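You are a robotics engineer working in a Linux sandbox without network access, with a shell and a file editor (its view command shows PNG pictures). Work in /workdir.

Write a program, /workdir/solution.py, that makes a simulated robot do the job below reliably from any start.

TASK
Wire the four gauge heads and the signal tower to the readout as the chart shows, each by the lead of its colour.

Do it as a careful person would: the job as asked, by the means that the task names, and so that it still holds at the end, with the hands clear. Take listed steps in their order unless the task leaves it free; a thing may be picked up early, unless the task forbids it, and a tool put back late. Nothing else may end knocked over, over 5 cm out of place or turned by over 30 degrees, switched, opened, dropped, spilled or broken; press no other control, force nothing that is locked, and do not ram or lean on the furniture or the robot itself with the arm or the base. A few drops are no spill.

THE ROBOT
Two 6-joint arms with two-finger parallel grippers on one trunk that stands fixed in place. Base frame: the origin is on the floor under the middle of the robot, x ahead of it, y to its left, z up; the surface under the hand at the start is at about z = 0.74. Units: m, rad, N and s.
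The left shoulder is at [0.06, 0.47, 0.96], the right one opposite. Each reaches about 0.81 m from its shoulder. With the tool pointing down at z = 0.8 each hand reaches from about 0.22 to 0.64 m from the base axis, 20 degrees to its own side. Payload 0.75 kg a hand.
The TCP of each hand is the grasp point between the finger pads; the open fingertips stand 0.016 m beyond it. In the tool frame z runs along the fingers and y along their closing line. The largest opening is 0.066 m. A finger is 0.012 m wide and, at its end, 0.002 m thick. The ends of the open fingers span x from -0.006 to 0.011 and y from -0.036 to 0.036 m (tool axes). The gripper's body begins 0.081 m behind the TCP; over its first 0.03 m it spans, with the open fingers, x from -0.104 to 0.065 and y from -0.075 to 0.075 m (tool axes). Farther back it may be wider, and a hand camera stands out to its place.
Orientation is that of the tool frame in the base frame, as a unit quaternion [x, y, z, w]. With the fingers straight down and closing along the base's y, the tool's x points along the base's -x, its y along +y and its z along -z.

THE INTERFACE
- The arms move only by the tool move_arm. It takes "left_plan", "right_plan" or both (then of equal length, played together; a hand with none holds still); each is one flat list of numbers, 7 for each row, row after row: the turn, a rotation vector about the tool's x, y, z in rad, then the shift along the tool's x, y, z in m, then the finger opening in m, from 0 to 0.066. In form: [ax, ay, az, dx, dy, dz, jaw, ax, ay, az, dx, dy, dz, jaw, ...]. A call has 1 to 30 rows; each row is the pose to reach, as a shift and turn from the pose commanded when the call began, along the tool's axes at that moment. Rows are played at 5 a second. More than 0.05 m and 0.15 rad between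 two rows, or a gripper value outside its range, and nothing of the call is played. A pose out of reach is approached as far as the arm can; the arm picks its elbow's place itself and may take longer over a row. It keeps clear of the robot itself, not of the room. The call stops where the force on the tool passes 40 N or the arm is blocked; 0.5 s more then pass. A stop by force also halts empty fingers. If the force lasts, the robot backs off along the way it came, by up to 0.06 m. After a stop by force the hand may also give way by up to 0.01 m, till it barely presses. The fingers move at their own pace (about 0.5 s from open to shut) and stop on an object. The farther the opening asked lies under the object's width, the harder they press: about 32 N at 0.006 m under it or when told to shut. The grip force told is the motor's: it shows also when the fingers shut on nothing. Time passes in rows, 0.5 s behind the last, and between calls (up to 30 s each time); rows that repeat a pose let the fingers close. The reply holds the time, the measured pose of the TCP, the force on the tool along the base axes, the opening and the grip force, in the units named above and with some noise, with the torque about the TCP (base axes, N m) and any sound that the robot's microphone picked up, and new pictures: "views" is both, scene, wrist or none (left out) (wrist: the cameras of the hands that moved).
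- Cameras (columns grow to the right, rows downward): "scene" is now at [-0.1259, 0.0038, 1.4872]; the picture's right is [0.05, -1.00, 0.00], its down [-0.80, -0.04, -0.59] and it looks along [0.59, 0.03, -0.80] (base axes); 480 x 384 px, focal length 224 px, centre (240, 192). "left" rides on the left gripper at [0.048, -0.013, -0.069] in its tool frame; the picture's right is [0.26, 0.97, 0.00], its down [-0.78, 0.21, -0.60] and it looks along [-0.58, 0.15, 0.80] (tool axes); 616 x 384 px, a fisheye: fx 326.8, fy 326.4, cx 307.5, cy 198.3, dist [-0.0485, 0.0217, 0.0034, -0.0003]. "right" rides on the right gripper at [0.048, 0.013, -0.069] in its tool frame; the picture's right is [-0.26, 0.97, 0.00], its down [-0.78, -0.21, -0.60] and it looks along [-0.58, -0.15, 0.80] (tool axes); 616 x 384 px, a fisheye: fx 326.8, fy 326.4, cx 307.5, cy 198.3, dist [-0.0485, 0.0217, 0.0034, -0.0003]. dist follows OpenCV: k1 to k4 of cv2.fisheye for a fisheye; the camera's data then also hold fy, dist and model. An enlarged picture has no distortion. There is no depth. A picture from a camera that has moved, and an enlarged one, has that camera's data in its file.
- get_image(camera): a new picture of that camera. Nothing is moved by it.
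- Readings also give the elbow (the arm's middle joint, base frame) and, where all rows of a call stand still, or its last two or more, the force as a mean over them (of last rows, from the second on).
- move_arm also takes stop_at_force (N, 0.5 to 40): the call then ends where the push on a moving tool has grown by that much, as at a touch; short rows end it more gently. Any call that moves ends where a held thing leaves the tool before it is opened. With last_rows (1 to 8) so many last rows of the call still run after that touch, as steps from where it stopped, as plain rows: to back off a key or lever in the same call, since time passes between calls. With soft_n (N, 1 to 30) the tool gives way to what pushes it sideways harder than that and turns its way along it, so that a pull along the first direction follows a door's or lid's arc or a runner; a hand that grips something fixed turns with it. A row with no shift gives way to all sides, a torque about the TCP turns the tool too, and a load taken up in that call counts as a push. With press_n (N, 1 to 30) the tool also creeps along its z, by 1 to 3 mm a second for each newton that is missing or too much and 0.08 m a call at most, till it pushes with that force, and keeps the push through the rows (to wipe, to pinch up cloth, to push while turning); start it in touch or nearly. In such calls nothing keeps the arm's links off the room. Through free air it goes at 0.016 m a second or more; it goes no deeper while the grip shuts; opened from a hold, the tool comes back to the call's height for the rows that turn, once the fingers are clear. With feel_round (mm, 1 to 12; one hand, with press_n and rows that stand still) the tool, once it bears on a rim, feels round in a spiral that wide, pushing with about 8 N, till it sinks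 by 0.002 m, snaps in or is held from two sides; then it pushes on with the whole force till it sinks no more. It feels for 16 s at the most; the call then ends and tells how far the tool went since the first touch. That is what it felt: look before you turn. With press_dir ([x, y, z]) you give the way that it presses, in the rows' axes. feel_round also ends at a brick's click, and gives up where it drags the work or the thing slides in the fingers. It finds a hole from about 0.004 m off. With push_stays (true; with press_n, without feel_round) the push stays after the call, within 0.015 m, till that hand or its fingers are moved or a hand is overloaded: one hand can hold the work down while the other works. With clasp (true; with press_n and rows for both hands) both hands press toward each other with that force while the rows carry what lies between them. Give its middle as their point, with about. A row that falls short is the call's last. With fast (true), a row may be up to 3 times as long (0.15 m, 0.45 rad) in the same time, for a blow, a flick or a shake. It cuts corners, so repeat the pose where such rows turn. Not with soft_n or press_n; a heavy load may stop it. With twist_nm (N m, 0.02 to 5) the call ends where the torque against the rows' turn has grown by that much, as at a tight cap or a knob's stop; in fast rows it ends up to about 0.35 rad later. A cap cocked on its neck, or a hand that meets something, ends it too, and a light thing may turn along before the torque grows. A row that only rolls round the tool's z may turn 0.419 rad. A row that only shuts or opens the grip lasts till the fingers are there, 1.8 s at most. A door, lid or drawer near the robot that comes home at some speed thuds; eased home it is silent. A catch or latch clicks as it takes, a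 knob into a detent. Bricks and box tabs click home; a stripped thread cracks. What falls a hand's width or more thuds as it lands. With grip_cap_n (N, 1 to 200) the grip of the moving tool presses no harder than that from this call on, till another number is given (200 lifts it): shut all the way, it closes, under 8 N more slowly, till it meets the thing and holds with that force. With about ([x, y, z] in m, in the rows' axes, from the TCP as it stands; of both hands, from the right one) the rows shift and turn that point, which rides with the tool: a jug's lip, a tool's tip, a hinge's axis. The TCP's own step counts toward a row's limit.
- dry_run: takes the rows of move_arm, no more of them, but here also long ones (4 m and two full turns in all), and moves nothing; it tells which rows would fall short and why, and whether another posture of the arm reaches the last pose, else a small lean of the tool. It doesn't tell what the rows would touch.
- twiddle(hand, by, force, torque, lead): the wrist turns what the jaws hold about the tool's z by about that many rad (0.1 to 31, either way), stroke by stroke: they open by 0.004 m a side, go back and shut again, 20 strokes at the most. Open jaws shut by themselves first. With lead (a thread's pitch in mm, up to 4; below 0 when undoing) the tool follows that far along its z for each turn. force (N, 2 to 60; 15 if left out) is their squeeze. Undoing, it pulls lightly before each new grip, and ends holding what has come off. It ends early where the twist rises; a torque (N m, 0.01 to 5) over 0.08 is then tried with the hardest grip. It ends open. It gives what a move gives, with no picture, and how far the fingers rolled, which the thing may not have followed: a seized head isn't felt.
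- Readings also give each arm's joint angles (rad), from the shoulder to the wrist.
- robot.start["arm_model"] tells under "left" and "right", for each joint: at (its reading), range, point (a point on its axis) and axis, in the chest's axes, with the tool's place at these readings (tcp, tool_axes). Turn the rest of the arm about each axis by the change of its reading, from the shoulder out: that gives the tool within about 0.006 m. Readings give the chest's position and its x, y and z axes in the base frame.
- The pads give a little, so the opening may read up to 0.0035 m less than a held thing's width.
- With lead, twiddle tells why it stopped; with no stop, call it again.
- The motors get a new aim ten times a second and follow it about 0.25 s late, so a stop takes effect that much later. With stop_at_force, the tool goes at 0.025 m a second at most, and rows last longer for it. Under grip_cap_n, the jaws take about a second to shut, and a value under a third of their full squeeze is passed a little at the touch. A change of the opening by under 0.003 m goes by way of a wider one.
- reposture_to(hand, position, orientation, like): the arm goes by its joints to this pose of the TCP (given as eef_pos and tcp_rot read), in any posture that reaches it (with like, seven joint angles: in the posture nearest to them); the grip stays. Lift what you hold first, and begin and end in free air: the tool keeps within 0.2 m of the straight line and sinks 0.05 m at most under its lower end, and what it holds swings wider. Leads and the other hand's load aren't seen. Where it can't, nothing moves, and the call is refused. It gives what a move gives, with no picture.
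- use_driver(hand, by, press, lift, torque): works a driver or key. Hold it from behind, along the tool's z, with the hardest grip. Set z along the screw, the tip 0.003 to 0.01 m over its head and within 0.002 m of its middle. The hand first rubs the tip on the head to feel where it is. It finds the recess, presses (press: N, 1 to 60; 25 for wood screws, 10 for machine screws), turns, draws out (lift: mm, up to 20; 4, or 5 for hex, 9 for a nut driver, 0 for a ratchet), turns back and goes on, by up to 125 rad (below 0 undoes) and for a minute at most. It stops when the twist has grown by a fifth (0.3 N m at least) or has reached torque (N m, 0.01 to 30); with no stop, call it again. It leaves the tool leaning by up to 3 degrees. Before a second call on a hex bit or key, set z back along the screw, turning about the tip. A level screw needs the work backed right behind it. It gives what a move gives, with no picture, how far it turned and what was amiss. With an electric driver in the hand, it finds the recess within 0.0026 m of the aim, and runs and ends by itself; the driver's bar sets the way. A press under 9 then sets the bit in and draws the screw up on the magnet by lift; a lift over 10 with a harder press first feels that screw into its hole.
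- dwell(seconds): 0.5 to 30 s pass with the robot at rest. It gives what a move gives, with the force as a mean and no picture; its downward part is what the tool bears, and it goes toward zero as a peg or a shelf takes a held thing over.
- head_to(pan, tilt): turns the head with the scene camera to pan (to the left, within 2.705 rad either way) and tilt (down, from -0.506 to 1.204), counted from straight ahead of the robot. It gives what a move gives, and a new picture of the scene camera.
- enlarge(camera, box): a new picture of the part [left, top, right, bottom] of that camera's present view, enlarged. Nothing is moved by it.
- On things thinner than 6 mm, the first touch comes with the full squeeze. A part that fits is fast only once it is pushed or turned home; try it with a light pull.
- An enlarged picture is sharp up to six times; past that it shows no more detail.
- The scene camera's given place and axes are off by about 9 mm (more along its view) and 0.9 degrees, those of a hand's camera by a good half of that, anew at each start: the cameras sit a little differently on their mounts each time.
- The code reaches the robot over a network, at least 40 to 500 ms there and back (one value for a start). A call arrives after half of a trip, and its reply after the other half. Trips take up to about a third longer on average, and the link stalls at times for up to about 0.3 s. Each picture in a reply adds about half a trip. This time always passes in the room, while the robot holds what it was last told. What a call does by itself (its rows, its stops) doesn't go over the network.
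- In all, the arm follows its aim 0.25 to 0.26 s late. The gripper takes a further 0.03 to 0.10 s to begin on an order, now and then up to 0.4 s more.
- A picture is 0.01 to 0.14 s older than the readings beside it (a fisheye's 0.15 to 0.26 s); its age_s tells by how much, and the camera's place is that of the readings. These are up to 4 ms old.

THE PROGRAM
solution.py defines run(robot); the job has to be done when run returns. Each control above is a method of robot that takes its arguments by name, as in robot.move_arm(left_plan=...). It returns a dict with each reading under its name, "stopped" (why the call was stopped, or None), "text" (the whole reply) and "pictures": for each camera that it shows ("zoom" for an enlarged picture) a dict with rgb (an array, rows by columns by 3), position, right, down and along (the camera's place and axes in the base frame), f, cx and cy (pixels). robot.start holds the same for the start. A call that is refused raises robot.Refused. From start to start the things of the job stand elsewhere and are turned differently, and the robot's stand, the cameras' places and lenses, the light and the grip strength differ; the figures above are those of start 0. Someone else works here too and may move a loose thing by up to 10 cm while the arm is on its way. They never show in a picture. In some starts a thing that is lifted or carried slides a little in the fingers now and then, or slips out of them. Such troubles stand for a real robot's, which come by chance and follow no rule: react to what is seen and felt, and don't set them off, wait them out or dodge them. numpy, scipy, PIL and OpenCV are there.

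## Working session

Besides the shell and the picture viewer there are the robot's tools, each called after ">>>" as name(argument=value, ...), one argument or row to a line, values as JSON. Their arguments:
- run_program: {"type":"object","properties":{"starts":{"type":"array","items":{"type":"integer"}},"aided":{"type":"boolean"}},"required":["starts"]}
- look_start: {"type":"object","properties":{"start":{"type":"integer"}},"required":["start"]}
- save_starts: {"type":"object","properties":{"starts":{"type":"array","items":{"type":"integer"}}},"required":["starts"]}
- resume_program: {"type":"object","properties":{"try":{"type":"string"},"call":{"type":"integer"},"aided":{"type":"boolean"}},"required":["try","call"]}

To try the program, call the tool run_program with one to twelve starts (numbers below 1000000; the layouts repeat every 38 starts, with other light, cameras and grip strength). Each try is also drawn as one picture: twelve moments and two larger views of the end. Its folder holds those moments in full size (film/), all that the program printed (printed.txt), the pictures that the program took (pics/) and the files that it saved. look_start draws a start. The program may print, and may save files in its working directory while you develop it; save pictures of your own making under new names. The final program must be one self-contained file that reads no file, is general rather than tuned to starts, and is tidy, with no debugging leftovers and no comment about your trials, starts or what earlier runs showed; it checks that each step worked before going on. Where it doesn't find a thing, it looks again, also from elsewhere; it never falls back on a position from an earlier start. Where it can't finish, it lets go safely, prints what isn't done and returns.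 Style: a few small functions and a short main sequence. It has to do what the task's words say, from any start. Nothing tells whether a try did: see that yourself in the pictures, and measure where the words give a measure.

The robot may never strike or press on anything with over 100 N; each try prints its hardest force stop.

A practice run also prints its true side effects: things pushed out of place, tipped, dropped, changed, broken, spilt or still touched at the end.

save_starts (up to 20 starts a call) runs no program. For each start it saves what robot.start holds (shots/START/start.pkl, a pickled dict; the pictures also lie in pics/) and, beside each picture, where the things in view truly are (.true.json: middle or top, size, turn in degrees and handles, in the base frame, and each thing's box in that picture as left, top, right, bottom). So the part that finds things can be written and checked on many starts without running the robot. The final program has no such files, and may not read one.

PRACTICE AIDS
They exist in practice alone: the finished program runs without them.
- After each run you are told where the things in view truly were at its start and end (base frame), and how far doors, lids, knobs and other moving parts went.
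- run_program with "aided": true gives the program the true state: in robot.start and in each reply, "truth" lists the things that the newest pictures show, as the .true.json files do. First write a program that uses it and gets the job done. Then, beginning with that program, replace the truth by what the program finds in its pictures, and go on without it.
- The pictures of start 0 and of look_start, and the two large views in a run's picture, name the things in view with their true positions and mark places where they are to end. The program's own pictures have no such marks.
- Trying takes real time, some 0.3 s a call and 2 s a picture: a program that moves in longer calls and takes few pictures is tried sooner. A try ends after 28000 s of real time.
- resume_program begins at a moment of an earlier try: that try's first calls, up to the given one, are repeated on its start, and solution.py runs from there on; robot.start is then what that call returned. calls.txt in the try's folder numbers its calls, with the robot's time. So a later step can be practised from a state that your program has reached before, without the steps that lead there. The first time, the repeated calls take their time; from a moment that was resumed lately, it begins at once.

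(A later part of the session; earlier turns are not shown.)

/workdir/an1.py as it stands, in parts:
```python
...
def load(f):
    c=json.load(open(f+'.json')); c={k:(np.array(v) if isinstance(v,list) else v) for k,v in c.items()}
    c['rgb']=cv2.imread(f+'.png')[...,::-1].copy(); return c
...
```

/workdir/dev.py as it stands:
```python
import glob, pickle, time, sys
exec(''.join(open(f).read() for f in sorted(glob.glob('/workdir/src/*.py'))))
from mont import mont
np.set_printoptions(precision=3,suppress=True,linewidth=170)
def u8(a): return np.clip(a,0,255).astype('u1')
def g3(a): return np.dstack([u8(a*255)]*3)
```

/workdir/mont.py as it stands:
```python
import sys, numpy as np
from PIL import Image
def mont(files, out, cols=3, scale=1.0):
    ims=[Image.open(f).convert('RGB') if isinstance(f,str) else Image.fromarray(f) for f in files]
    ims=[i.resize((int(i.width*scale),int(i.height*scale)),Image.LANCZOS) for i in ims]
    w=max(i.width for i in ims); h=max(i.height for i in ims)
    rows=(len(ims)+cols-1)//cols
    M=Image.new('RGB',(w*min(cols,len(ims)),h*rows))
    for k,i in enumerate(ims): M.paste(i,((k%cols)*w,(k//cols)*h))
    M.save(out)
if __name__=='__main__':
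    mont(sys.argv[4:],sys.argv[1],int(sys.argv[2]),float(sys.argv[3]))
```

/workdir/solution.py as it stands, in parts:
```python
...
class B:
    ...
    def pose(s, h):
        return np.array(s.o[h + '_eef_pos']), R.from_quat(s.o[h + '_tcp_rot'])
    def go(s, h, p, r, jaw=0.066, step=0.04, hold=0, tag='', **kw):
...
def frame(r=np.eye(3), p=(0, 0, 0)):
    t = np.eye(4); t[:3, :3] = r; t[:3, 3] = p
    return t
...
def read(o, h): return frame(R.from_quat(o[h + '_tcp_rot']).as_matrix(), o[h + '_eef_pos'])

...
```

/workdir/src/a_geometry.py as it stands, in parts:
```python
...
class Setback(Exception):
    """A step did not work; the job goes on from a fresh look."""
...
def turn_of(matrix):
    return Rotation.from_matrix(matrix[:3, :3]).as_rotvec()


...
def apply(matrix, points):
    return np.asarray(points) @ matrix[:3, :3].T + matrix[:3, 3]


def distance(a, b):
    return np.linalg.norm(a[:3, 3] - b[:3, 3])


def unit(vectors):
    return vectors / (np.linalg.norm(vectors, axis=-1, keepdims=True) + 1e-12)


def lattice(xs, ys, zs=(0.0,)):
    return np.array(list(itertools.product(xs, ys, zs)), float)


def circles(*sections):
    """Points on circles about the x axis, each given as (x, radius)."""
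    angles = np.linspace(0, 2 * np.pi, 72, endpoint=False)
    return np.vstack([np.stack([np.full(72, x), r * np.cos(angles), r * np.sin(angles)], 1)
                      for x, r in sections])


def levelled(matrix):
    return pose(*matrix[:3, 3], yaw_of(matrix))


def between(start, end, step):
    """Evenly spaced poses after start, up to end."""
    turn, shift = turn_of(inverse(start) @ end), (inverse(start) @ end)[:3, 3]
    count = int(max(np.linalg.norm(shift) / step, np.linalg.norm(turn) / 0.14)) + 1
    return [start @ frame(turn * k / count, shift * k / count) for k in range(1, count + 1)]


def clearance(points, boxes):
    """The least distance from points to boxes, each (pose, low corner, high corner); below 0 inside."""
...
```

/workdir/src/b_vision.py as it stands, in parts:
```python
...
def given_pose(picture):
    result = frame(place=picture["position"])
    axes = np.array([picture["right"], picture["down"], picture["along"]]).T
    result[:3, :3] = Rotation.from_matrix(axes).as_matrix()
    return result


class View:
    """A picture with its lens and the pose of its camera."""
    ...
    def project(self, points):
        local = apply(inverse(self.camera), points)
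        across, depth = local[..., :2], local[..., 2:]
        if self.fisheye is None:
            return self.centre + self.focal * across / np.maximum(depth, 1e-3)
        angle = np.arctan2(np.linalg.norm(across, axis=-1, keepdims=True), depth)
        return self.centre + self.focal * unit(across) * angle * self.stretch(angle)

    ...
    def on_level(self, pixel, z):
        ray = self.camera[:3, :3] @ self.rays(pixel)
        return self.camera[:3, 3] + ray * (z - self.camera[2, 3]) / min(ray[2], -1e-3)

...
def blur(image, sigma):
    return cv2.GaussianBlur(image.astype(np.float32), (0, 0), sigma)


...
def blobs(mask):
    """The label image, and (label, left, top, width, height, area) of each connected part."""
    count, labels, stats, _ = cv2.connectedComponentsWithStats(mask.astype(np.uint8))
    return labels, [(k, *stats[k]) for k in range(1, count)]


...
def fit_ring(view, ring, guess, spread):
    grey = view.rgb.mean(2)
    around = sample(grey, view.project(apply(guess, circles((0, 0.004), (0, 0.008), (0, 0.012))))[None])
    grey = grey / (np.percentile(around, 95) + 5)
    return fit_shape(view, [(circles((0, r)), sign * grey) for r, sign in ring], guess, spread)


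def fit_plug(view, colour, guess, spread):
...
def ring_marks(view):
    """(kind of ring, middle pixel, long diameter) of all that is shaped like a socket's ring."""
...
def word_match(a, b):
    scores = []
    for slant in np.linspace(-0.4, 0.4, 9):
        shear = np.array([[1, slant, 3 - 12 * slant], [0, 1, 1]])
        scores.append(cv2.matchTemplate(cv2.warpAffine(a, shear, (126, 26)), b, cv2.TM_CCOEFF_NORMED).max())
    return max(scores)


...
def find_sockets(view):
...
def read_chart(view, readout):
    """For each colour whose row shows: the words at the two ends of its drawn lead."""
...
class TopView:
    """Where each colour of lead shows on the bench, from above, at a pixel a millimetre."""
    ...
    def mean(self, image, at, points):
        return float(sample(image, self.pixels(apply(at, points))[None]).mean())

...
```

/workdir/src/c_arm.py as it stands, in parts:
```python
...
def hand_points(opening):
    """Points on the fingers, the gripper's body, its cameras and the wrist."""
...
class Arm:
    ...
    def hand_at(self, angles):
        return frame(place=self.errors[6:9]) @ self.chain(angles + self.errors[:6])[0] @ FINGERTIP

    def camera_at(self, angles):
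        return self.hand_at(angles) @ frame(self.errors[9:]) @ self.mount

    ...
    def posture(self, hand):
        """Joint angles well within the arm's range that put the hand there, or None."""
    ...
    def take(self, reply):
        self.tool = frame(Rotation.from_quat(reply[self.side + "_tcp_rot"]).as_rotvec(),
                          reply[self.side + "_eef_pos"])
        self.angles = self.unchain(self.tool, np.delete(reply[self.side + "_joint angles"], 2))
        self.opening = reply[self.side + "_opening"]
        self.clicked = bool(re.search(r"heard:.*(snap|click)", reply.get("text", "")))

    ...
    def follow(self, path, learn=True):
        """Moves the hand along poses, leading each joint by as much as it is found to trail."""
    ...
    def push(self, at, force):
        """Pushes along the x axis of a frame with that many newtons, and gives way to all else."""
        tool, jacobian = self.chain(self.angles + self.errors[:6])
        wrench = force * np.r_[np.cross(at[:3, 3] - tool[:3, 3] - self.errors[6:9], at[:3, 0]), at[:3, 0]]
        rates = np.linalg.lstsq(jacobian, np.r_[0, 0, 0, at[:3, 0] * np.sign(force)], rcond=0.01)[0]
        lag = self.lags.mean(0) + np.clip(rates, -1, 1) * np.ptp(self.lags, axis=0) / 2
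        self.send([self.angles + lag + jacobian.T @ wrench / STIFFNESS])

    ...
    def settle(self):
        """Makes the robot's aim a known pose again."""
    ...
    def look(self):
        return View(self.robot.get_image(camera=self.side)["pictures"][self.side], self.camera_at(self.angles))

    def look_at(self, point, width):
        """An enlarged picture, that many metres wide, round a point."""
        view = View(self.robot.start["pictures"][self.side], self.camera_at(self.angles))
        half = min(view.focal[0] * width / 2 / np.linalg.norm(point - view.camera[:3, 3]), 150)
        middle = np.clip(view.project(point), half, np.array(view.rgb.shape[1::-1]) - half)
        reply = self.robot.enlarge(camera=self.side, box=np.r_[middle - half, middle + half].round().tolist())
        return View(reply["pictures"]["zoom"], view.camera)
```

```bash
cd /workdir && df -h . | tail -1; du -sh runs; cat > src/d_calibration.py <<'E'


# ---------------------------------------------------------------- calibration

ARM_DOUBT = np.r_[np.radians([1, 1, 1, 3, 3, 3]), [0.005] * 3, np.radians([0.5] * 3)]
HEAD_DOUBT = np.r_[np.radians([0.8] * 3), 0.007, 0.007, 0.018]
VIEWPOINTS = ((-0.18, 0.06, 0.19, -10, -10, 38), (-0.12, 0.0, 0.11, 0, -20, 30),
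              (-0.13, 0.03, 0.12, 40, -10, 25), (-0.10, 0.05, 0.17, 65, 0, 12),
              (-0.12, 0.15, 0.08, 0, 10, 20), (-0.12, 0.24, 0.12, 10, -15, 15),
              (-0.12, 0.12, 0.12, -45, 0, 30), (-0.10, 0.13, 0.17, -75, 0, 20),
              (-0.19, 0.05, 0.06, -30, 0, 18))


def centre_mount(arm, views):
    """Shifts the hand camera's place so that the open fingertips lie where it sees them."""
    grey = np.max([blur(view.rgb.mean(2), 0.7) for view in views], 0)
    labels, parts = blobs(grey < 0.6 * np.median(grey[:80]))
    fingers = np.isin(labels, [k for k, _, top, _, height, _ in parts if top + height == len(grey)])
    rays = views[0].rays(np.argwhere(fingers)[:, ::-1]) @ arm.mount[:3, :3].T
    rays, eye = rays / -rays[:, 2:], arm.mount[:3, 3]
    x, y, _ = (eye + rays * eye[2]).T
    tips = [rays[np.argmin(np.where(side * y > 0, x + 0.5 * side * y, 1))] for side in (1, -1)]
    seen_from = -np.mean(tips, 0) * arm.opening / (tips[0][1] - tips[1][1])
    if np.linalg.norm(seen_from - eye) < 0.025:
        arm.mount[:3, 3] = seen_from


def match_rings(view, marks, sockets, doubt):
    """(ray in the camera, socket) for the marks that one small turn of the camera explains."""
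    seen = view.rays([pixel for _, pixel, _ in marks])
    places = apply(inverse(view.camera), [socket.at[:3, 3] for socket in sockets])
    expected, sizes = unit(places), 0.018 * view.focal[0] / np.linalg.norm(places, axis=1)
    pairs = np.array([(m, s) for m, (ring, _, size) in enumerate(marks) for s, socket in enumerate(sockets)
                      if ring is socket.ring and 0.7 < size / sizes[s] < 1.4
                      and np.linalg.norm(seen[m] - expected[s]) < 3 * doubt])
    best, most = [], 1.0
    for two in itertools.combinations(pairs, 2):
        m, s = np.transpose(two)
        if m[0] != m[1] and s[0] != s[1]:
            turn = Rotation.align_vectors(expected[s], seen[m])[0]
            miss = np.linalg.norm(turn.apply(seen[pairs[:, 0]]) - expected[pairs[:, 1]], axis=1) / 0.03
            score = np.maximum(1 - miss ** 2, 0).sum() - 0.2 * (turn.magnitude() / doubt) ** 2
            if score > most:
                best, most = pairs[miss < 1], score
    return [(seen[m], sockets[s]) for m, s in best]


def adjust(bench, sightings):
    """Fits the errors of the arms and of the scene camera to (arm, angles, matched rings)."""
    rays = apply(inverse(bench.camera), [socket.at[:3, 3] for socket in bench.sockets])
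    doubts = np.r_[HEAD_DOUBT, ARM_DOUBT, ARM_DOUBT]

    def misses(scaled):
        bench.camera_error, bench.arms[0].errors, bench.arms[1].errors = np.split(scaled * doubts, (6, 18))
        camera = bench.camera
        for socket, ray in zip(bench.sockets, rays @ camera[:3, :3].T):
            socket.at[:3, 3] = camera[:3, 3] + ray * (SOCKET_Z - camera[2, 3]) / ray[2]
        found = [(distance(a.at, b.at) - PORT_PITCH) / 0.0003 for a, b in zip(bench.ports, bench.ports[1:])]
        for arm, angles, matches in sightings:
            into_camera = inverse(arm.camera_at(angles))
            for ray, socket in matches:
                found.extend((unit(apply(into_camera, socket.at[:3, 3])) - ray) / 0.005)
        return np.r_[scaled, np.arcsinh(found)]

    start = np.r_[bench.camera_error, bench.arms[0].errors, bench.arms[1].errors] / doubts
    misses(least_squares(misses, start, method="lm", ftol=1e-3).x)


def calibrate(bench):
    """Each hand looks at the sockets from several sides, which shows how its readings are off."""
    sightings = []
    adjust(bench, sightings)
    for arm, port in zip(bench.arms, (bench.ports[0], bench.ports[-1])):
        mirror = (1, arm.sign, 1, arm.sign, arm.sign, 1)
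        hands = [port.at @ pose(*np.multiply(viewpoint, mirror)) for viewpoint in VIEWPOINTS]
        shots = [(arm.angles, view, ring_marks(view)) for view in bench.tour(arm, hands)]
        centre_mount(arm, [view for _, view, _ in shots])
        known = 0
        for angles, view, marks in sorted(shots, key=lambda shot: -len(shot[2])):
            view.camera = arm.camera_at(angles)
            matches = match_rings(view, marks, bench.sockets, 0.03 if known else 0.09) if marks else []
            if len(matches) >= (2 if known else 5):
                known += 1
                sightings.append((arm, angles, matches))
                adjust(bench, sightings)
        if known < 3:
            raise Setback(f"the {arm.side} hand saw too few sockets")
E
cat > src/e_bench.py <<'E'


# ---------------------------------------------------------------- the bench

PLATFORM = (np.eye(4), (-0.3, -0.8, 0.6), (PLATFORM_EDGE, 0.8, PLATFORM_Z))
READOUT_SHAPE = (((0, -0.125, -0.03), (0.12, 0.125, 0.09)),)
HEAD_SHAPE = (((0, -0.045, -0.03), (0.09, 0.045, 0.04)), ((0.02, -0.04, 0), (0.07, 0.04, 0.065)),
              ((0.02, -0.024, 0), (0.085, 0.024, 0.12)))
PLUG_SHAPE = ((-0.05, -0.008, -0.008), (0, 0.008, 0.008))


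class Bench:
    """The arms, the sockets and what the scene camera last saw."""

    def __init__(self, robot):
        self.robot = robot
        self.arms = [Arm(robot, "left"), Arm(robot, "right")]
        self.overview = robot.head_to(pan=0, tilt=0.9)["pictures"]["scene"]
        self.camera_error = np.zeros(6)
        self.sockets, self.chart, self.plugs, self.failures = [], {}, [], []
        self.top = None

    @property
    def camera(self):
        return given_pose(self.overview) @ frame(*np.split(self.camera_error, 2))

    @property
    def ports(self):
        return sorted((s for s in self.sockets if s.ring is PORT_RING), key=lambda s: -s.at[1, 3])

    @property
    def heads(self):
        return [s for s in self.sockets if s.ring is HEAD_RING]

    @property
    def readout(self):
        left, right = self.ports[0].at[:3, 3], self.ports[-1].at[:3, 3]
        return pose(*(left + right) / 2, np.degrees(np.arctan2(right[0] - left[0], left[1] - right[1])))

    def devices(self):
        boxes = [(self.readout, *box) for box in READOUT_SHAPE if self.ports]
        return boxes + [(head.at, *box) for head in self.heads for box in HEAD_SHAPE]

    def obstacles(self):
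        return [PLATFORM, *self.devices(), *((s.at, *PLUG_SHAPE) for s in self.sockets if s.done)]

    def photograph(self, far_point):
        """A sharp picture of the bench up to a point, put together from enlargements."""
        self.overview = self.robot.get_image(camera="scene")["pictures"]["scene"]
        whole, tile = View(self.overview, self.camera), np.array([80, 64])
        corners = whole.project([(0.2, 0.5, TABLE_Z), (0.2, -0.5, TABLE_Z), far_point])
        counts = np.ceil(np.ptp(corners, axis=0) / tile).astype(int)
        first = np.array([corners[:2, 0].mean(), corners[:2, 1].mean()]) - counts * tile * (0.5, 1)
        first = np.clip(first.astype(int), 0, whole.rgb.shape[1::-1] - counts * tile)
        pictures, tiles = [], []
        for left, top in first + lattice(*map(range, counts))[:, :2].astype(int) * tile:
            box = np.r_[left, top, (left, top) + tile]
            pictures.append(self.robot.enlarge(camera="scene", box=box.tolist())["pictures"]["zoom"])
            rgb = pictures[-1]["rgb"].astype(np.float32)
            small = cv2.resize(rgb, tile, interpolation=cv2.INTER_AREA).sum(2) + 1
            gains = whole.rgb[box[1]:box[3], box[0]:box[2]].sum(2) / small
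            tiles.append(rgb * np.median(gains[small >= small.mean()]))
        rgb = np.hstack([np.vstack(column) for column in np.split(np.array(tiles), counts[0])])
        return View({**pictures[0], "rgb": rgb}, self.camera)

    def travel(self, arm, goal, lowest=0.9, load=np.zeros((0, 3))):
        """Takes the hand to a pose by the shortest way that keeps clear of things."""
        start, last = arm.hand, arm.posture(goal)
        if last is None:
            raise Setback(f"out of the {arm.side} arm's reach")
        points, boxes = np.vstack([hand_points(max(arm.opening, arm.jaw)), load]), self.obstacles()

        def way(height, back):
            up, over = (frame(place=(0, 0, max(0, height - end[2, 3]))) @ end for end in (start, goal))
            leave, arrive = up[:3, 3] - (back, 0, 0), over[:3, 3] - back * levelled(goal)[:3, 0]
            count = int(max(np.linalg.norm(arrive - leave) / 0.025, np.abs(last - arm.angles).max() / 0.1)) + 2
            across = [frame(turn_of(arm.hand_at(angles)), place) for angles, place
                      in zip(np.linspace(arm.angles, last, count), np.linspace(leave, arrive, count))]
            stops = [start, up, *across, over, goal]
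            return [hand for a, b in zip(stops, stops[1:]) if np.abs(a - b).max() > 1e-3
                    for hand in between(a, b, 0.03)] or [goal]

        def cost(path):
            crowding = sum(max(0, 1 - clearance(apply(hand, points), boxes) / 0.015) ** 3 for hand in path)
            return crowding + sum(distance(a, b) for a, b in zip([start] + path, path))

        arm.follow(min((way(lowest + rise, back) for rise in (0, 0.03, 0.06, 0.1, 0.14)
                        for back in (0, 0.04, 0.09)), key=cost))
        if distance(arm.hand, goal) > 0.025:
            raise Setback(f"the {arm.side} hand did not arrive")

    def park(self, arm):
        self.travel(arm, pose(0.28, 0.5 * arm.sign, 1.03), 0.93)
        arm.settle()

    def tour(self, arm, hands):
        """The hand camera's views from those poses that it can safely take."""
        arm.jaw = WIDE
        for hand in hands:
            if arm.posture(hand) is not None and clearance(apply(hand, hand_points(WIDE)), self.obstacles()) > 0.025:
                self.travel(arm, hand, 0.88)
                yield arm.look()
        self.park(arm)

    def read_station(self):
        """Finds the sockets, and from the chart which colour of lead each is to get."""
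        view = self.photograph((0.85, 0, 1.05))
        self.sockets = find_sockets(view)
        if len(self.ports) != len(COLOURS):
            raise Setback("the readout's sockets are not all in view")
        self.align_ports()
        calibrate(self)
        view.camera = self.camera
        self.chart = read_chart(view, self.readout)
        self.assign_colours()

    def align_ports(self):
        turn = self.readout[:3, :3]
        for port in self.ports:
            port.at[:3, :3] = turn

    def assign_colours(self):
        for end, sockets in enumerate((self.heads, self.ports)):
            scores = [[word_match(self.chart[colour][end], socket.word) if colour in self.chart else 0.6
                       for colour in COLOURS] for socket in sockets]
            for k, colour in zip(*linear_sum_assignment(scores, maximize=True)):
                sockets[k].colour = COLOURS[colour]

    def survey(self):
        """Looks where the sockets and the loose plugs are now, and which sockets are empty."""
        view = self.photograph((max(s.at[0, 3] for s in self.sockets) + 0.03, 0, SOCKET_Z + 0.04))
        seen = find_sockets(view)
        scores = np.array([[word_match(new.word, old.word) - 2 * distance(new.at, old.at) - (new.ring is not old.ring)
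                            for old in self.sockets] for new in seen]).reshape(-1, len(self.sockets))
        for new, old in zip(*linear_sum_assignment(scores, maximize=True)):
            if scores[new, old] > 0.6:
                self.sockets[old].at, self.sockets[old].done = seen[new].at, False
        self.align_ports()
        self.plugs = []
        self.top = self.note_plugs(view)

    def note_plugs(self, view):
        top = TopView(view, [PLATFORM, *self.devices()])
        for colour in {s.colour for s in self.sockets if not s.done}:
            taken = [view.on_level(view.project(s.at[:3, 3]), TopView.CORNER[2])
                     for s in self.sockets if s.done and s.colour == colour]
            taken += [plug.at[:3, 3] for plug in self.plugs if plug.colour == colour]
            fresh = [at for at in top.plugs(colour)
                     if all(np.linalg.norm(at[:3, 3] - place) > 0.014 for place in taken)]
            for at in fresh[:2 - len(taken)]:
                at = fit_plug(view, colour, at, (0, 0, 0.06, 0.0015, 0.0015, 0))[0]
                self.plugs.append(Plug(at, colour, top))
        return top
E
cat > src/f_plan.py <<'E'


# ---------------------------------------------------------------- choosing what to do next

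TILTS = (20, 15, 27, 34)
STANDOFF = 0.022
PLUG_POINTS = lattice((PIN, 0, -0.02, -0.04), (-0.006, 0.006), (-0.007,))


@dataclass
class Move:
    """One plug taken to one place. The rolls are about its axis; grip is the hand in its frame."""
    arm: Arm
    plug: Plug
    grip: np.ndarray
    pick_roll: float
    socket: Socket
    place_roll: float


def grip_at(tilt):
    return pose(-0.018 - 0.0006 * max(0, 20 - tilt), 0, -0.0042, tilt=tilt)


def crowding(hands, boxes, opening=AJAR):
    room = min(clearance(apply(hand, hand_points(opening)), boxes) for hand in hands)
    return 3 * max(0, 1 - room / 0.012) ** 2 if room > 0.001 else np.inf


def best_roll(arm, places, grip, rolls, boxes):
    """(cost, roll) of the best way to lean the hand while it holds a plug at these places."""
    options = []
    for roll in rolls:
        hands = [at @ pose(roll=roll) @ grip for at in places]
        options.append((crowding(hands, boxes) + (roll / max(rolls)) ** 2, roll, hands))
    for cost, roll, hands in sorted(options, key=lambda option: option[:2]):
        if cost < np.inf and all(arm.posture(hand) is not None for hand in hands):
            return cost, roll
    return np.inf, 0


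def pick_option(bench, arm, plug, grip):
    places = [plug.at, plug.at @ pose(z=0.05)]
    return best_roll(arm, places, grip, range(-24, 25, 8), bench.obstacles())


def socket_option(bench, arm, socket, grip):
    places = [socket.at @ pose(-0.004), socket.at @ pose(-PIN - STANDOFF)]
    others = [box for box in bench.obstacles() if box[0] is not socket.at]
    if clearance(apply(places[1], PLUG_POINTS), others) < 0:
        return np.inf, 0
    return best_roll(arm, places, grip, range(-45, 46, 9), bench.obstacles())


def tangle(plug):
    """How much other leads lie on a plug, or where the fingers come down beside it."""
    beside = lattice(np.linspace(-0.022, -0.004, 7), (-0.017, -0.014, -0.011, 0.011, 0.014, 0.017))
    upon = lattice(np.linspace(-0.045, 0.012, 20), (-0.004, 0, 0.004))
    others = [image for colour, image in plug.top.maps.items() if colour not in (plug.colour, "black")]
    return (plug.top.mean(plug.top.clutter, plug.at, beside)
            + 2 * sum(plug.top.mean(image, plug.at, upon) for image in others))


def choose_move(bench):
    """The easiest plug to put in. Leads near the devices come first, before others cover them."""
    best, least = None, np.inf
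    for socket in (s for s in bench.sockets if not s.done):
        plugs = [plug for plug in bench.plugs if plug.colour == socket.colour]
        begun = any(s.done and s.colour == socket.colour for s in bench.sockets)
        for arm, tilt in itertools.product(bench.arms, TILTS):
            grip = grip_at(tilt)
            at_socket, place_roll = socket_option(bench, arm, socket, grip) if plugs else (np.inf, 0)
            for plug in plugs:
                cost = (at_socket + abs(tilt - TILTS[0]) / 20 + 15 * tangle(plug) - 3 * begun
                        + 25 * clearance(plug.at[None, :3, 3], bench.devices()) + 4 * distance(plug.at, socket.at)
                        + sum(1.5 + (arm is a) + (tilt == t) for s, a, t in bench.failures if s is socket))
                if cost < least:
                    at_plug, pick_roll = pick_option(bench, arm, plug, grip)
                    if cost + at_plug < least:
                        best, least = Move(arm, plug, grip, pick_roll, socket, place_roll), cost + at_plug
                        best.tilt = tilt
    return best
E
cat > src/g_job.py <<'E'


# ---------------------------------------------------------------- handling a plug

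CARRY_Z = SOCKET_Z + 0.025
NUDGES = ((0, 0), (0, -0.002), (0, 0.002), (0.002, 0), (-0.002, 0))


def see_held(arm, colour, held):
    """The close view of the held plug, and its pose in the hand."""
    view = arm.look_at(apply(arm.hand @ held, (0, 0, 0)), 0.056)
    at, found = fit_plug(view, colour, arm.hand @ held, (0, 0.07, 0.03, 0.003, 0.001, 0.002))
    if not 0.009 < arm.opening < 0.017 or found < 0.35:
        raise Setback(f"the {colour} plug is not well between the fingers")
    return view, inverse(arm.hand) @ at


def pick_up(bench, move):
    """Takes the plug off the bench; returns its pose in the hand."""
    arm, colour, at = move.arm, move.plug.colour, move.plug.at
    grasp = pose(roll=move.pick_roll) @ move.grip
    arm.jaw = AJAR
    bench.travel(arm, at @ pose(z=0.045) @ grasp)
    for height, doubt in ((0.03, 0.005), (0.016, 0.002)):
        arm.go(at @ pose(z=height) @ grasp)
        view = arm.look_at(apply(at, (-BODY / 2, 0, 0)), 0.085)
        at, found = fit_plug(view, colour, at, (0, 0.03, 20 * doubt, doubt, doubt, 0.002))
        if found < 0.4:
            raise Setback(f"the {colour} plug is not where it was")
        at = levelled(at)
    arm.go(at @ pose(z=0.008) @ grasp)
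    arm.go(at @ grasp, learn=False)
    arm.grip(SHUT)
    arm.go(at @ pose(z=0.04) @ grasp)
    return see_held(arm, colour, inverse(move.grip))[1]


def line_up(move, held):
    """Brings the pin close before the socket, by sight of both; returns the plug's pose in the hand."""
    arm, socket = move.arm, move.socket
    for gap, doubt in ((0.015, 0.004), (0.008, 0.002)):
        arm.go(socket.at @ pose(-PIN - gap, roll=move.place_roll) @ inverse(held))
        view, held = see_held(arm, socket.colour, held)
        at, found = fit_ring(view, socket.ring, socket.at, (0, 0, 0.05, doubt, doubt, 0.7 * doubt))
        if found > 0.45:
            socket.at = at
    if found <= 0.45:
        raise Setback(f"the socket for the {socket.colour} plug is not where it was")
    return held


def push_home(arm, socket, held):
    """Pushes harder and harder till the plug clicks."""
    for force in (5, 7, 9, 11, 12, 13, 14, 15, 16, 17, 18, 20, 22, 24, 26):
        arm.push(frame(turn_of(socket.at), (arm.hand @ held)[:3, 3]), force)
        if arm.clicked:
            return
        if (inverse(socket.at) @ arm.hand @ held)[0, 3] > 0.008:
            break
    raise Setback(f"the {socket.colour} plug did not click")


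def plug_in(bench, move, held):
    arm, socket = move.arm, move.socket
    before = socket.at @ pose(-PIN - STANDOFF, roll=move.place_roll)
    bench.travel(arm, before @ inverse(held), CARRY_Z, apply(held, PLUG_POINTS))
    for nudge in NUDGES:
        held = line_up(move, held)
        for gap in (0.005, 0.002, -0.002, -0.005, -0.008):
            aim = socket.at @ pose(-PIN - gap, *nudge, roll=move.place_roll) @ inverse(held)
            arm.go(aim, tries=3 if gap > 0 else 1, learn=gap > 0)
        if (inverse(socket.at) @ arm.hand @ held)[0, 3] > 0.0035 - PIN:
            push_home(arm, socket, held)
            socket.at[:3, 3], socket.done = (arm.hand @ held)[:3, 3], True
            return
        arm.go(before @ inverse(held), learn=False)
    raise Setback(f"the {socket.colour} plug did not find its socket")


def let_go(arm):
    arm.push(arm.hand, 0)
    arm.grip(AJAR)
    arm.go(arm.hand @ pose(z=0.035), learn=False)


def put_down(bench, move):
    """Lays a held plug back where it came from."""
    arm = move.arm
    arm.go(frame(place=-0.025 * levelled(arm.hand)[:3, 0]) @ arm.hand, learn=False)
    bench.travel(arm, move.plug.at @ pose(z=0.003, roll=move.pick_roll) @ move.grip, CARRY_Z)


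def carry_out(bench, move):
    try:
        plug_in(bench, move, pick_up(bench, move))
    except Setback as setback:
        print(f"Trying again: {setback}.")
        bench.failures.append((move.socket, move.arm, move.tilt))
        if move.arm.holding:
            put_down(bench, move)
    let_go(move.arm)
    bench.park(move.arm)


def run(robot):
    bench = Bench(robot)
    for arm in bench.arms:
        bench.park(arm)
    bench.read_station()
    for _ in range(16):
        bench.survey()
        move = choose_move(bench)
        if move is None:
            break
        carry_out(bench, move)
    for socket in bench.sockets:
        if not socket.done:
            print(f"Not done: a {socket.colour} plug is not in.")
E
python3 - <<'E'
p='/workdir/src/b_vision.py'; s=open(p).read()
s+='''

@dataclass(eq=False)
class Plug:
    at: np.ndarray
    colour: str
    top: TopView
'''
open(p,'w').write(s)
E
cat > trace.py <<'E'


# ================================================================ DEV TRACE (not in the final file)
import pickle, time, traceback, builtins
np.set_printoptions(precision=1, suppress=True, linewidth=200)
_out = open('out.txt', 'w'); _S = {'n': 0, 'img': 0, 't': time.time(), 'last': {}}
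def log(*a): builtins.print('[%d]' % _S['n'], *a, file=_out, flush=True)
def print(*a): builtins.print(*a); log('PRINT', *a)
def P(m):
    y, r, t = Rotation.from_matrix(m[:3, :3]).as_euler('ZXY', degrees=True)
    return '(%.1f %.1f %.1f y%.1f r%.1f t%.1f)' % (*m[:3, 3] * 1e3, y, r, -t)
def save(name, rgb):
    _S['img'] += 1; f = 'v%03d_%s.jpg' % (_S['img'], name)
    cv2.imwrite(f, np.clip(rgb, 0, 255).astype('u1')[..., ::-1], [cv2.IMWRITE_JPEG_QUALITY, 92]); return f
def dump(f, view, *rest):
    d = dict(view.__dict__); d['rgb'] = cv2.imencode('.jpg', np.clip(view.rgb, 0, 255).astype('u1'), [cv2.IMWRITE_JPEG_QUALITY, 97, cv2.IMWRITE_JPEG_SAMPLING_FACTOR, cv2.IMWRITE_JPEG_SAMPLING_FACTOR_444])[1]
    pickle.dump((d, *rest), open(f[:-4] + '.pkl', 'wb'))
def overlay(view, at, pts):
    im = np.clip(view.rgb, 0, 255).astype('u1').copy()
    for p in np.clip(view.project(apply(at, pts)), -1e4, 1e4): cv2.circle(im, tuple(int(x * 8) for x in p), 9, (255, 0, 255), -1, cv2.LINE_AA, 3)
    return im
def wrap(owner, name):
    def deco(f):
        old = owner[name] if isinstance(owner, dict) else getattr(owner, name)
        new = lambda *a, **k: f(old, *a, **k)
        owner.__setitem__(name, new) if isinstance(owner, dict) else setattr(owner, name, new)
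    return deco
G = globals()
class Proxy:
    def __init__(s, r): s.r = r; s.start = r.start; s.Refused = r.Refused
    def __getattr__(s, n):
        def call(**k):
            try: o = getattr(s.r, n)(**k)
            except s.r.Refused as e: log('REFUSED', n, e); raise
            _S['n'] += 1; _S['last'].update(o)
            extra = [l for l in o.get('text', '').split('\n') if l and not l.startswith(('left_', 'right_', 'chest', 'head pan', 'time'))]
            if extra and n not in ('enlarge', 'get_image', 'reposture_to', 'head_to') or 'heard' in o.get('text', ''): log('TEXT', n, extra)
            return o
        return call
@wrap(G, 'fit_plug')
def _(old, view, colour, guess, spread):
    at, f = old(view, colour, guess, spread)
    if view.rgb.shape[1] < 700 and view.fisheye is None:
        n = save(colour, overlay(view, at, circles((0, PLUG_RADIUS), (-BODY, PLUG_RADIUS), (PIN, .004), (-BODY - BOOT, .0032))[::3])); dump(n, view, colour, guess, spread, at, _S['arm'].hand)
        log('  plug', n, P(at), 'd', P(inverse(guess) @ at), 'f %.2f' % f, 'hand in plug', P(inverse(at) @ _S['arm'].hand))
    return at, f
@wrap(G, 'fit_ring')
def _(old, view, ring, guess, spread):
    at, f = old(view, ring, guess, spread)
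    if view.rgb.shape[1] < 700 and view.fisheye is None:
        n = save('ring', overlay(view, at, circles(*[(0, r) for r, _ in ring])[::3])); dump(n, view, len(ring), guess, spread, at, _S['arm'].hand)
        log('  ring%d' % len(ring), n, P(at), 'd', P(inverse(guess) @ at), 'f %.2f' % f)
    return at, f
@wrap(Arm, 'follow')
def _(old, arm, path, learn=True):
    _S['arm'] = arm; old(arm, path, learn)
    log('    go', arm.side[0], len(path), P(path[-1]), 'err', (arm.hand - path[-1])[:3, 3] * 1e3, 'F', _S['last'][arm.side + '_force'], arm.opening)
@wrap(Arm, 'push')
def _(old, arm, at, force):
    old(arm, at, force); log('    push', force, P(arm.hand), 'F', _S['last'][arm.side + '_force'], arm.opening)
@wrap(Bench, 'photograph')
def _(old, b, *a):
    v = old(b, *a); _S['view'] = v; _S['bench'] = b; return v
def state(b): return {'sockets': [(s.at.copy(), len(s.ring), s.word, s.colour, s.done) for s in b.sockets], 'errors': [a.errors for a in b.arms], 'mounts': [a.mount for a in b.arms], 'cam': b.camera_error}
@wrap(Bench, 'read_station')
def _(old, b):
    try: old(b)
    finally: dump(save('station', _S['view'].rgb), _S['view'], state(b))
    log('CHART', list(b.chart), [(s.colour, P(s.at)) for s in sorted(b.sockets, key=lambda s: -s.at[1, 3])])
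    log('CAL cam', np.degrees(b.camera_error[:3]), b.camera_error[3:] * 1e3, *[(np.degrees(a.errors[:6]), a.errors[6:9] * 1e3, np.degrees(a.errors[9:]), a.mount[:3, 3] * 1e3) for a in b.arms])
@wrap(G, 'adjust')
def _(old, b, sightings):
    old(b, sightings)
    log('  adjust', ' '.join('%d:%.2f' % (len(m), np.degrees(max(np.linalg.norm(unit(apply(inverse(a.camera_at(q)), s.at[:3, 3])) - r) for r, s in m))) for a, q, m in sightings))
@wrap(Bench, 'survey')
def _(old, b):
    old(b); v = _S['view']; im = np.clip(v.rgb, 0, 255).astype('u1').copy()
    for p in b.plugs: cv2.arrowedLine(im, *[tuple(map(int, x)) for x in v.project(apply(p.at, [(-BODY, 0, 0), (PIN, 0, 0)]))], (255, 0, 255), 1, cv2.LINE_AA)
    for s in b.sockets: cv2.line(im, *[tuple(map(int, x)) for x in v.project(apply(s.at, [(-.04, 0, 0), (0, 0, 0)]))], (0, 255, 255) if s.done else (255, 128, 0), 1, cv2.LINE_AA)
    n = save('survey', im); dump(n, v, state(b)); log('SURVEY', n, 'done', sum(s.done for s in b.sockets), 'plugs', len(b.plugs), 't %.0f' % (time.time() - _S['t']))
@wrap(G, 'carry_out')
def _(old, b, m):
    log('MOVE', m.arm.side, m.plug.colour, P(m.plug.at), 'grip', P(m.grip), 'rolls', m.pick_roll, m.place_roll, '->', P(m.socket.at)); return old(b, m)
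@wrap(G, 'push_home')
def _(old, arm, socket, held):
    log('  entered', P(inverse(socket.at) @ arm.hand @ held))
    try: return old(arm, socket, held)
    finally: log('  HOME', socket.colour, len(socket.ring), arm.side, P(inverse(socket.at) @ arm.hand @ held), arm.clicked, _S['last'][arm.side + '_force'])
@wrap(G, 'run')
def _(old, robot):
    pickle.dump(robot.start, open('start.pkl', 'wb'))
    try: old(Proxy(robot))
    except Exception: print(traceback.format_exc()[-900:])
    log('END t %.0f' % (time.time() - _S['t']), _S['last'].get('time_s'))
E
cat > build.sh <<'E'
#!/bin/bash
cd /workdir; if [ "$1" = final ]; then cat src/*.py > solution.py; else cat src/*.py trace.py > solution.py; fi; python3 -m py_compile solution.py; wc -l solution.py
E
chmod +x build.sh; ./build.sh
cat > t3.py <<'E'
from dev import *
class R:
    start=pickle.load(open('shots/0/start.pkl','rb'))
    def head_to(s,**k): return s.start
ims=[]
for r in sorted(glob.glob('runs/011_*')):
    L=pickle.load(open(r+'/log.pkl','rb')); s=[o for k,h,t,o in L if k=='survey'][0]; R.start=L[0][3]; b=Bench(R()); b.overview=s; v=View(s,b.camera)
    b.sockets=find_sockets(v); b.align_ports(); t=time.time()
    def tour(arm,hands):
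        print('   reach',''.join('%d'%(arm.posture(h) is not None and clearance(apply(h,hand_points(WIDE)),b.obstacles())>.025) for h in hands),end='')
        for k,h,tag,o in L:
            if tag=='cal' and h==arm.side: arm.take(o); yield View(o['pictures'][h],arm.camera_at(arm.angles))
    b.tour=tour
    try: calibrate(b)
    except Setback as e: print(e)
    np.set_printoptions(precision=1)
    print('\n',r,len(b.sockets),'%.1fs'%(time.time()-t),np.degrees(b.camera_error[:3]),b.camera_error[3:]*1e3)
    for a in b.arms: print('   ',np.degrees(a.errors[:6]),a.errors[6:9]*1e3,np.degrees(a.errors[9:]),a.mount[:3,3]*1e3)
    v.camera=b.camera; b.chart=read_chart(v,b.readout); b.assign_colours(); t=time.time(); b.note_plugs(v); t1=time.time(); m=choose_move(b)
    print('   ',len(b.chart),''.join(s.colour[:3]+' ' for s in sorted(b.sockets,key=lambda s:-s.at[1,3])),len(b.plugs),'%.1f %.1f'%(t1-t,time.time()-t1),m and (m.arm.side,m.plug.colour,m.tilt,m.pick_roll,m.place_roll))
    T=[t for t in R.start['truth'] if 'plug' in t['name']]
    print('    ',[ '%s %.0f'%(p.colour[:3],1e3*min([np.linalg.norm(apply(p.at,(-.014,0,0))-t['centre']) for t in T if p.colour in t['name']] or [-1])) for p in b.plugs])
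E
python3 t3.py
```

```text
/dev/vda        252G  1.9G   80G   3% /
485M	runs
1154 solution.py
   reach 111111111   reach 111111111
 runs/011_start1 10 3.1s [ 0.9 -0.5 -0. ] [ -6.4  -4.6 -24.6]
    [ 0.9 -0.  -0.1 -2.4 -1.7  4.2] [-2.3 -2.9 -0.8] [0.2 0.3 0.1] [-31.  -13.9  82.8]
    [-0.5  0.   0.3  0.6 -0.1 -1.1] [ 1.7 -0.4  1.6] [0.1 0.4 0. ] [-40.5   5.1  86.6]
    5 blu yel yel blu red gre bla gre red bla  10 3.6 1.3 ('left', 'yellow', 20, 8, 0)
     ['blu 7', 'blu 7', 'yel 4', 'yel 4', 'bla 5', 'bla 4', 'gre 4', 'gre 4', 'red 6', 'red 6']
   reach 111111111   reach 111011111
 runs/011_start11 9 2.5s [-0.2 -0.2  0.9] [ -1.1   2.  -10. ]
    [-0.7 -0.4  0.4  1.6 -0.7  0.4] [ 1.4 -1.1  0.8] [0.  0.6 0. ] [-36.3 -10.   79.8]
    [ 0.8  0.  -0.  -1.9 -1.3 -1.9] [-0.2  0.5  0.5] [-0.3  0.1  0. ] [-41.9   5.4  83.4]
    5 blu yel yel blu red gre bla gre red  10 3.5 1.0 ('left', 'red', 20, 0, 0)
     ['blu 5', 'blu 5', 'yel 2', 'yel 2', 'bla 461', 'bla 343', 'gre 7', 'gre 7', 'red 4', 'red 3']
   reach 111111111   reach 111111111
 runs/011_start2 10 2.8s [-0.5 -0.1 -0.4] [-1.4  0.4 33.3]
    [ 0.  -0.4  0.2  1.4 -3.3  1.1] [-1.6  0.1 -0.1] [-0.1 -0.   0. ] [-35.5 -10.1  83.8]
    [-1.  -0.5  0.5  1.1 -0.5  0. ] [ 0.2 -0.8  0.2] [0.4 0.6 0. ] [-42.2  14.9  84.2]
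    5 blu yel yel blu red gre bla gre red bla  9 3.5 1.4 ('right', 'black', 27, -8, -9)
     ['blu 8', 'yel 8', 'yel 8', 'bla 7', 'bla 7', 'gre 7', 'gre 7', 'red 12', 'red 12']
   reach 111111111   reach 111111111
 runs/011_start4 10 3.2s [ 0.2  0.5 -0.8] [ 2.6 -1.7 13.7]
    [-1.  -0.1  0.4  3.5 -0.6 -1. ] [1.1 2.1 3.5] [-0.8  0.5 -0. ] [-39.8  -7.1  83.7]
    [-0.5 -0.6 -0.1  1.6 -0.   2.9] [-2.4 -0.8 -3.6] [ 0.2  0.4 -0.1] [-38.3  16.5  88.4]
    5 blu yel yel blu red gre bla gre red bla  10 4.2 1.3 ('right', 'black', 20, -8, 0)
     ['blu 4', 'blu 4', 'yel 2', 'yel 2', 'bla 3', 'bla 3', 'gre 2', 'gre 3', 'red 4', 'red 3']
   reach 111111111   reach 111111111
 runs/011_start5 10 2.8s [-0.2 -0.3 -0.7] [-4.9  1.4 -1.4]
    [-0.5 -0.2  0.   1.2  1.7 -0.8] [ 3.7 -0.6 -0. ] [-0.4  0.2 -0. ] [-28.2 -12.9  78.9]
    [ 0.9  0.  -0.3 -1.4 -1.5  0.5] [-3.  -1.9 -0.3] [ 0.2 -0.1 -0. ] [-38.4  13.   84. ]
    5 blu yel yel blu red gre bla gre red bla  10 3.8 1.4 ('left', 'yellow', 20, 0, 0)
     ['blu 3', 'blu 2', 'yel 1', 'yel 1', 'bla 5', 'bla 5', 'gre 4', 'gre 3', 'red 1', 'red 2']
   reach 111111111   reach 111111111
 runs/011_start6 10 3.7s [-0.3  0.1  0.1] [ 4.7  0.2 13.1]
    [ 0.5  0.   0.3  0.6 -0.5  6.4] [-0.5  0.6  2.3] [-0.5 -0.   0.2] [-39.7 -12.6  82.2]
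    [ 0.3  0.7  0.8 -2.8  1.   3.2] [-0.1  1.8  9.7] [ 0.5  0.3 -0.1] [-45.8  14.4  87.8]
    5 blu yel yel blu red gre bla gre red bla  10 3.9 1.2 ('left', 'yellow', 20, 8, 0)
     ['blu 5', 'blu 4', 'yel 4', 'yel 4', 'bla 9', 'bla 10', 'gre 8', 'gre 8', 'red 7', 'red 8']
   reach 111011111   reach 111111111
 runs/011_start8 9 2.1s [-0.2 -0.3 -0.5] [-2.  -0.3 -5.8]
    [-1.1 -0.4  0.7  1.4 -0.  -2.2] [-0.5  3.5  2.2] [ 0.2 -0.  -0.1] [-30.9  -3.8  76.4]
    [-2.2 -1.   0.7 10.  -2.8 -1.5] [ 0.7 -4.5  1.4] [-0.  -0.3  0. ] [-39.5  17.1  88.9]
    5 blu yel yel blu red gre bla gre red  10 3.3 1.0 ('left', 'yellow', 20, 0, 0)
     ['blu 6', 'blu 5', 'yel 9', 'yel 10', 'bla 10', 'bla 8', 'gre 9', 'gre 9', 'red 8', 'red 8']
   reach 111111111   reach 111011111
 runs/011_start9 10 3.6s [-0.2 -0.3 -0.5] [ 0.1  0.3 14.2]
    [-0.9 -0.   1.   1.6 -0.6  0.4] [ 2.5 -0.1  6. ] [-0.1  0.7  0. ] [-38.4 -15.3  91.6]
    [ 0.1 -0.3 -0.   0.4 -1.3 -1.1] [-3.1  0.1 -1.5] [-0.6  0.3  0. ] [-40.6  12.2  87.7]
    5 blu yel yel blu red gre bla gre red bla  10 3.8 1.3 ('left', 'yellow', 20, 0, 0)
     ['blu 2', 'blu 1', 'yel 2', 'yel 2', 'bla 2', 'bla 3', 'gre 2', 'gre 2', 'red 1', 'red 1']
```

>>> run_program(
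  starts=[0],
)

```text
start 0: the program ran to its end; ended at 590 s after 435 calls; force stops 0; side effects: none; picture: runs/012_start0/film.png
truly, at the start (base frame, m): blue lead middle [0.29, -0.102, 0.743]; blue plug middle [0.262, 0.031, 0.747], turned 175.0 degrees; blue plug middle [0.306, 0.033, 0.747], turned 26.0 degrees; yellow lead middle [0.328, 0.363, 0.743]; yellow plug middle [0.367, 0.232, 0.747], turned 30.0 degrees; yellow plug middle [0.406, 0.25, 0.747], turned -157.0 degrees; green lead middle [0.345, -0.294, 0.743]; green plug middle [0.31, -0.162, 0.747], turned 177.0 degrees; green plug middle [0.354, -0.158, 0.747], turned 15.0 degrees; red lead middle [0.419, -0.081, 0.743]; red plug middle [0.401, 0.027, 0.747], turned -176.0 degrees; red plug middle [0.444, 0.033, 0.747], turned 177.0 degrees; black lead middle [0.468, -0.293, 0.743]; black plug middle [0.421, -0.168, 0.747], turned -171.0 degrees; black plug middle [0.463, -0.157, 0.747], turned 17.0 degrees; gauge readout middle [0.574, 0.018, 0.8], turned -86.0 degrees
truly, at the end (base frame, m): blue lead middle [0.353, -0.051, 0.748]; blue plug middle [0.26, 0.034, 0.748], turned -10.0 degrees; blue plug middle [0.5, 0.06, 0.77], turned 92.0 degrees; yellow lead middle [0.402, 0.186, 0.753]; yellow plug middle [0.534, 0.217, 0.771], turned -70.0 degrees; yellow plug middle [0.497, 0.106, 0.77], turned 89.0 degrees; green lead middle [0.378, -0.09, 0.752]; green plug middle [0.505, -0.032, 0.77], turned -85.0 degrees; green plug middle [0.51, -0.174, 0.77], turned 86.0 degrees; red lead middle [0.427, -0.153, 0.771]; red plug middle [0.51, -0.296, 0.77], turned 49.0 degrees; red plug middle [0.502, 0.014, 0.77], turned 92.0 degrees; black lead middle [0.478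, -0.26, 0.752]; black plug middle [0.5, -0.386, 0.77], turned 108.0 degrees; black plug middle [0.508, -0.078, 0.77], turned 92.0 degrees; signal tower middle [0.557, -0.391, 0.814], turned -95.0 degrees
```

```bash
cd /workdir/runs/012_start0 && cat printed.txt; grep -v -E '^\S+     (go|push)' out.txt | cut -c1-210 | grep -E 'SURVEY|MOVE|HOME|entered|CAL|END|PRINT|REFUSED'; grep adjust out.txt | tail -1; grep -n MOVE out.txt | head -2;  ls *survey.jpg | tail -1; du -sh .
```

```text
[58] CAL cam [ 0.1  0.3 -0.4] [ -0.1  -0.3 -13.3] (array([ 1.4,  0.3,  0.5, -5.8, -0.3, -0.7]), array([-0.7, -3.9,  3.6]), array([ 0.4,  0.1, -0. ]), array([-37.7,  -6.9,  83.9])) (array([ 0.6, -0. , -0.5, -1.5
[67] SURVEY v002_survey.jpg done 0 plugs 10 t 84
[67] MOVE right black (459.6 -145.4 747.4 y105.4 r0.0 t-0.0) grip (-18.0 0.0 -4.2 y-0.0 r0.0 t20.0) rolls -16 0 -> (518.7 -74.9 770.0 y4.1 r0.0 t-0.0)
[92]   entered (-7.9 0.2 -1.4 y-0.4 r-0.1 t-0.2)
[98]   HOME black 1 right (2.1 -0.4 -0.5 y1.2 r-0.3 t1.2) True [-12.7, -1.4, -4.1]
[112] SURVEY v010_survey.jpg done 1 plugs 9 t 144
[112] MOVE right black (417.7 -156.7 747.4 y105.3 r0.0 t-0.0) grip (-18.0 0.0 -4.2 y-0.0 r0.0 t20.0) rolls 0 0 -> (510.0 -383.1 770.0 y-6.3 r0.0 t-0.0)
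[135]   entered (-7.0 -0.3 -1.0 y0.3 r-0.0 t-0.2)
[141]   HOME black 2 right (3.6 -1.0 3.2 y1.0 r0.3 t0.6) True [-14.8, -0.7, -3.6]
[155] SURVEY v018_survey.jpg done 2 plugs 8 t 204
[155] MOVE right red (440.2 47.0 747.4 y98.0 r0.0 t-0.0) grip (-18.0 0.0 -4.2 y-0.0 r0.0 t20.0) rolls -16 9 -> (512.3 16.8 770.0 y4.8 r0.0 t-0.0)
[175]   entered (-8.1 0.6 -1.0 y-0.2 r8.8 t-0.2)
[180]   HOME red 1 right (1.3 0.1 -1.7 y0.8 r8.4 t1.8) True [-12.6, -1.9, -3.8]
[194] SURVEY v026_survey.jpg done 3 plugs 7 t 264
[194] MOVE right red (396.8 41.3 747.4 y97.8 r0.0 t-0.0) grip (-18.0 0.0 -4.2 y-0.0 r0.0 t20.0) rolls 0 0 -> (522.2 -293.8 770.0 y-1.4 r0.0 t-0.0)
[216]   entered (-7.3 0.3 -1.4 y-0.3 r0.0 t-0.4)
[221]   HOME red 2 right (0.2 -0.1 -1.2 y-0.2 r0.1 t0.8) True [-11.5, -0.1, -3.1]
[235] SURVEY v034_survey.jpg done 4 plugs 6 t 332
[235] MOVE left yellow (408.6 241.8 747.4 y-64.9 r0.0 t-0.0) grip (-18.0 0.0 -4.2 y-0.0 r0.0 t20.0) rolls 0 0 -> (505.6 108.5 770.0 y4.8 r0.0 t-0.0)
[256]   entered (-7.7 -0.1 -1.2 y0.2 r0.3 t-0.3)
[262]   HOME yellow 1 left (3.9 1.2 -0.6 y-2.4 r0.2 t0.8) True [-11.4, 0.1, -4.5]
[276] SURVEY v042_survey.jpg done 5 plugs 5 t 410
[276] MOVE left yellow (369.2 220.3 747.4 y-41.0 r0.0 t-0.0) grip (-18.0 0.0 -4.2 y-0.0 r0.0 t20.0) rolls -8 -9 -> (544.3 222.9 770.0 y15.4 r0.0 t-0.0)
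[296]   entered (-7.5 0.1 -0.8 y0.4 r-8.9 t-0.3)
[302]   HOME yellow 2 left (1.3 0.5 0.1 y-0.7 r-9.2 t0.7) True [-9.7, -3.3, -6.2]
[316] SURVEY v050_survey.jpg done 6 plugs 4 t 480
[316] MOVE left blue (303.8 47.5 747.4 y92.1 r0.0 t-0.0) grip (-18.0 0.0 -4.2 y-0.0 r0.0 t20.0) rolls 0 0 -> (510.2 63.6 770.0 y3.4 r0.0 t-0.0)
[339]   entered (-7.7 -1.1 -1.0 y0.3 r0.2 t-0.2)
[342]   HOME blue 1 left (2.2 -0.8 -1.5 y0.5 r0.2 t0.7) True [-13.0, 2.9, -0.5]
[356] SURVEY v058_survey.jpg done 7 plugs 2 t 569
[356] MOVE right green (340.3 -103.4 747.4 y88.9 r0.0 t-0.0) grip (-18.0 0.0 -4.2 y-0.0 r0.0 t20.0) rolls 0 0 -> (516.2 -28.2 770.0 y3.4 r0.0 t-0.0)
[376]   entered (-7.2 -0.4 -1.1 y-0.3 r-0.1 t-0.2)
[382]   HOME green 1 right (2.6 -0.4 -1.1 y1.4 r-0.6 t1.1) True [-16.8, -4.2, -0.9]
[396] SURVEY v066_survey.jpg done 8 plugs 1 t 657
[396] MOVE right green (421.1 -198.0 747.4 y-17.3 r0.0 t-0.0) grip (-18.0 0.0 -4.2 y-0.0 r0.0 t20.0) rolls 0 0 -> (521.1 -172.0 770.0 y-5.8 r0.0 t-0.0)
[417]   entered (-7.6 0.0 -0.5 y-0.1 r-0.2 t-0.1)
[421]   HOME green 2 right (0.8 -0.5 -0.2 y0.3 r-0.5 t0.6) True [-12.0, -0.3, -2.6]
[435] SURVEY v074_survey.jpg done 9 plugs 0 t 775
[435] END t 775 586.8
[58]   adjust 8:0.10 7:0.12 5:0.09 5:0.13 2:0.17 3:0.09 3:0.15 9:0.11 6:0.05 5:0.21 6:0.11 3:0.18 5:0.14 4:0.13 3:0.18
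64:[67] MOVE right black (459.6 -145.4 747.4 y105.4 r0.0 t-0.0) grip (-18.0 0.0 -4.2 y-0.0 r0.0 t20.0) rolls -16 0 -> (518.7 -74.9 770.0 y4.1 r0.0 t-0.0)
132:[112] MOVE right black (417.7 -156.7 747.4 y105.3 r0.0 t-0.0) grip (-18.0 0.0 -4.2 y-0.0 r0.0 t20.0) rolls 0 0 -> (510.0 -383.1 770.0 y-6.3 r0.0 t-0.0)
v074_survey.jpg
79M	.
```

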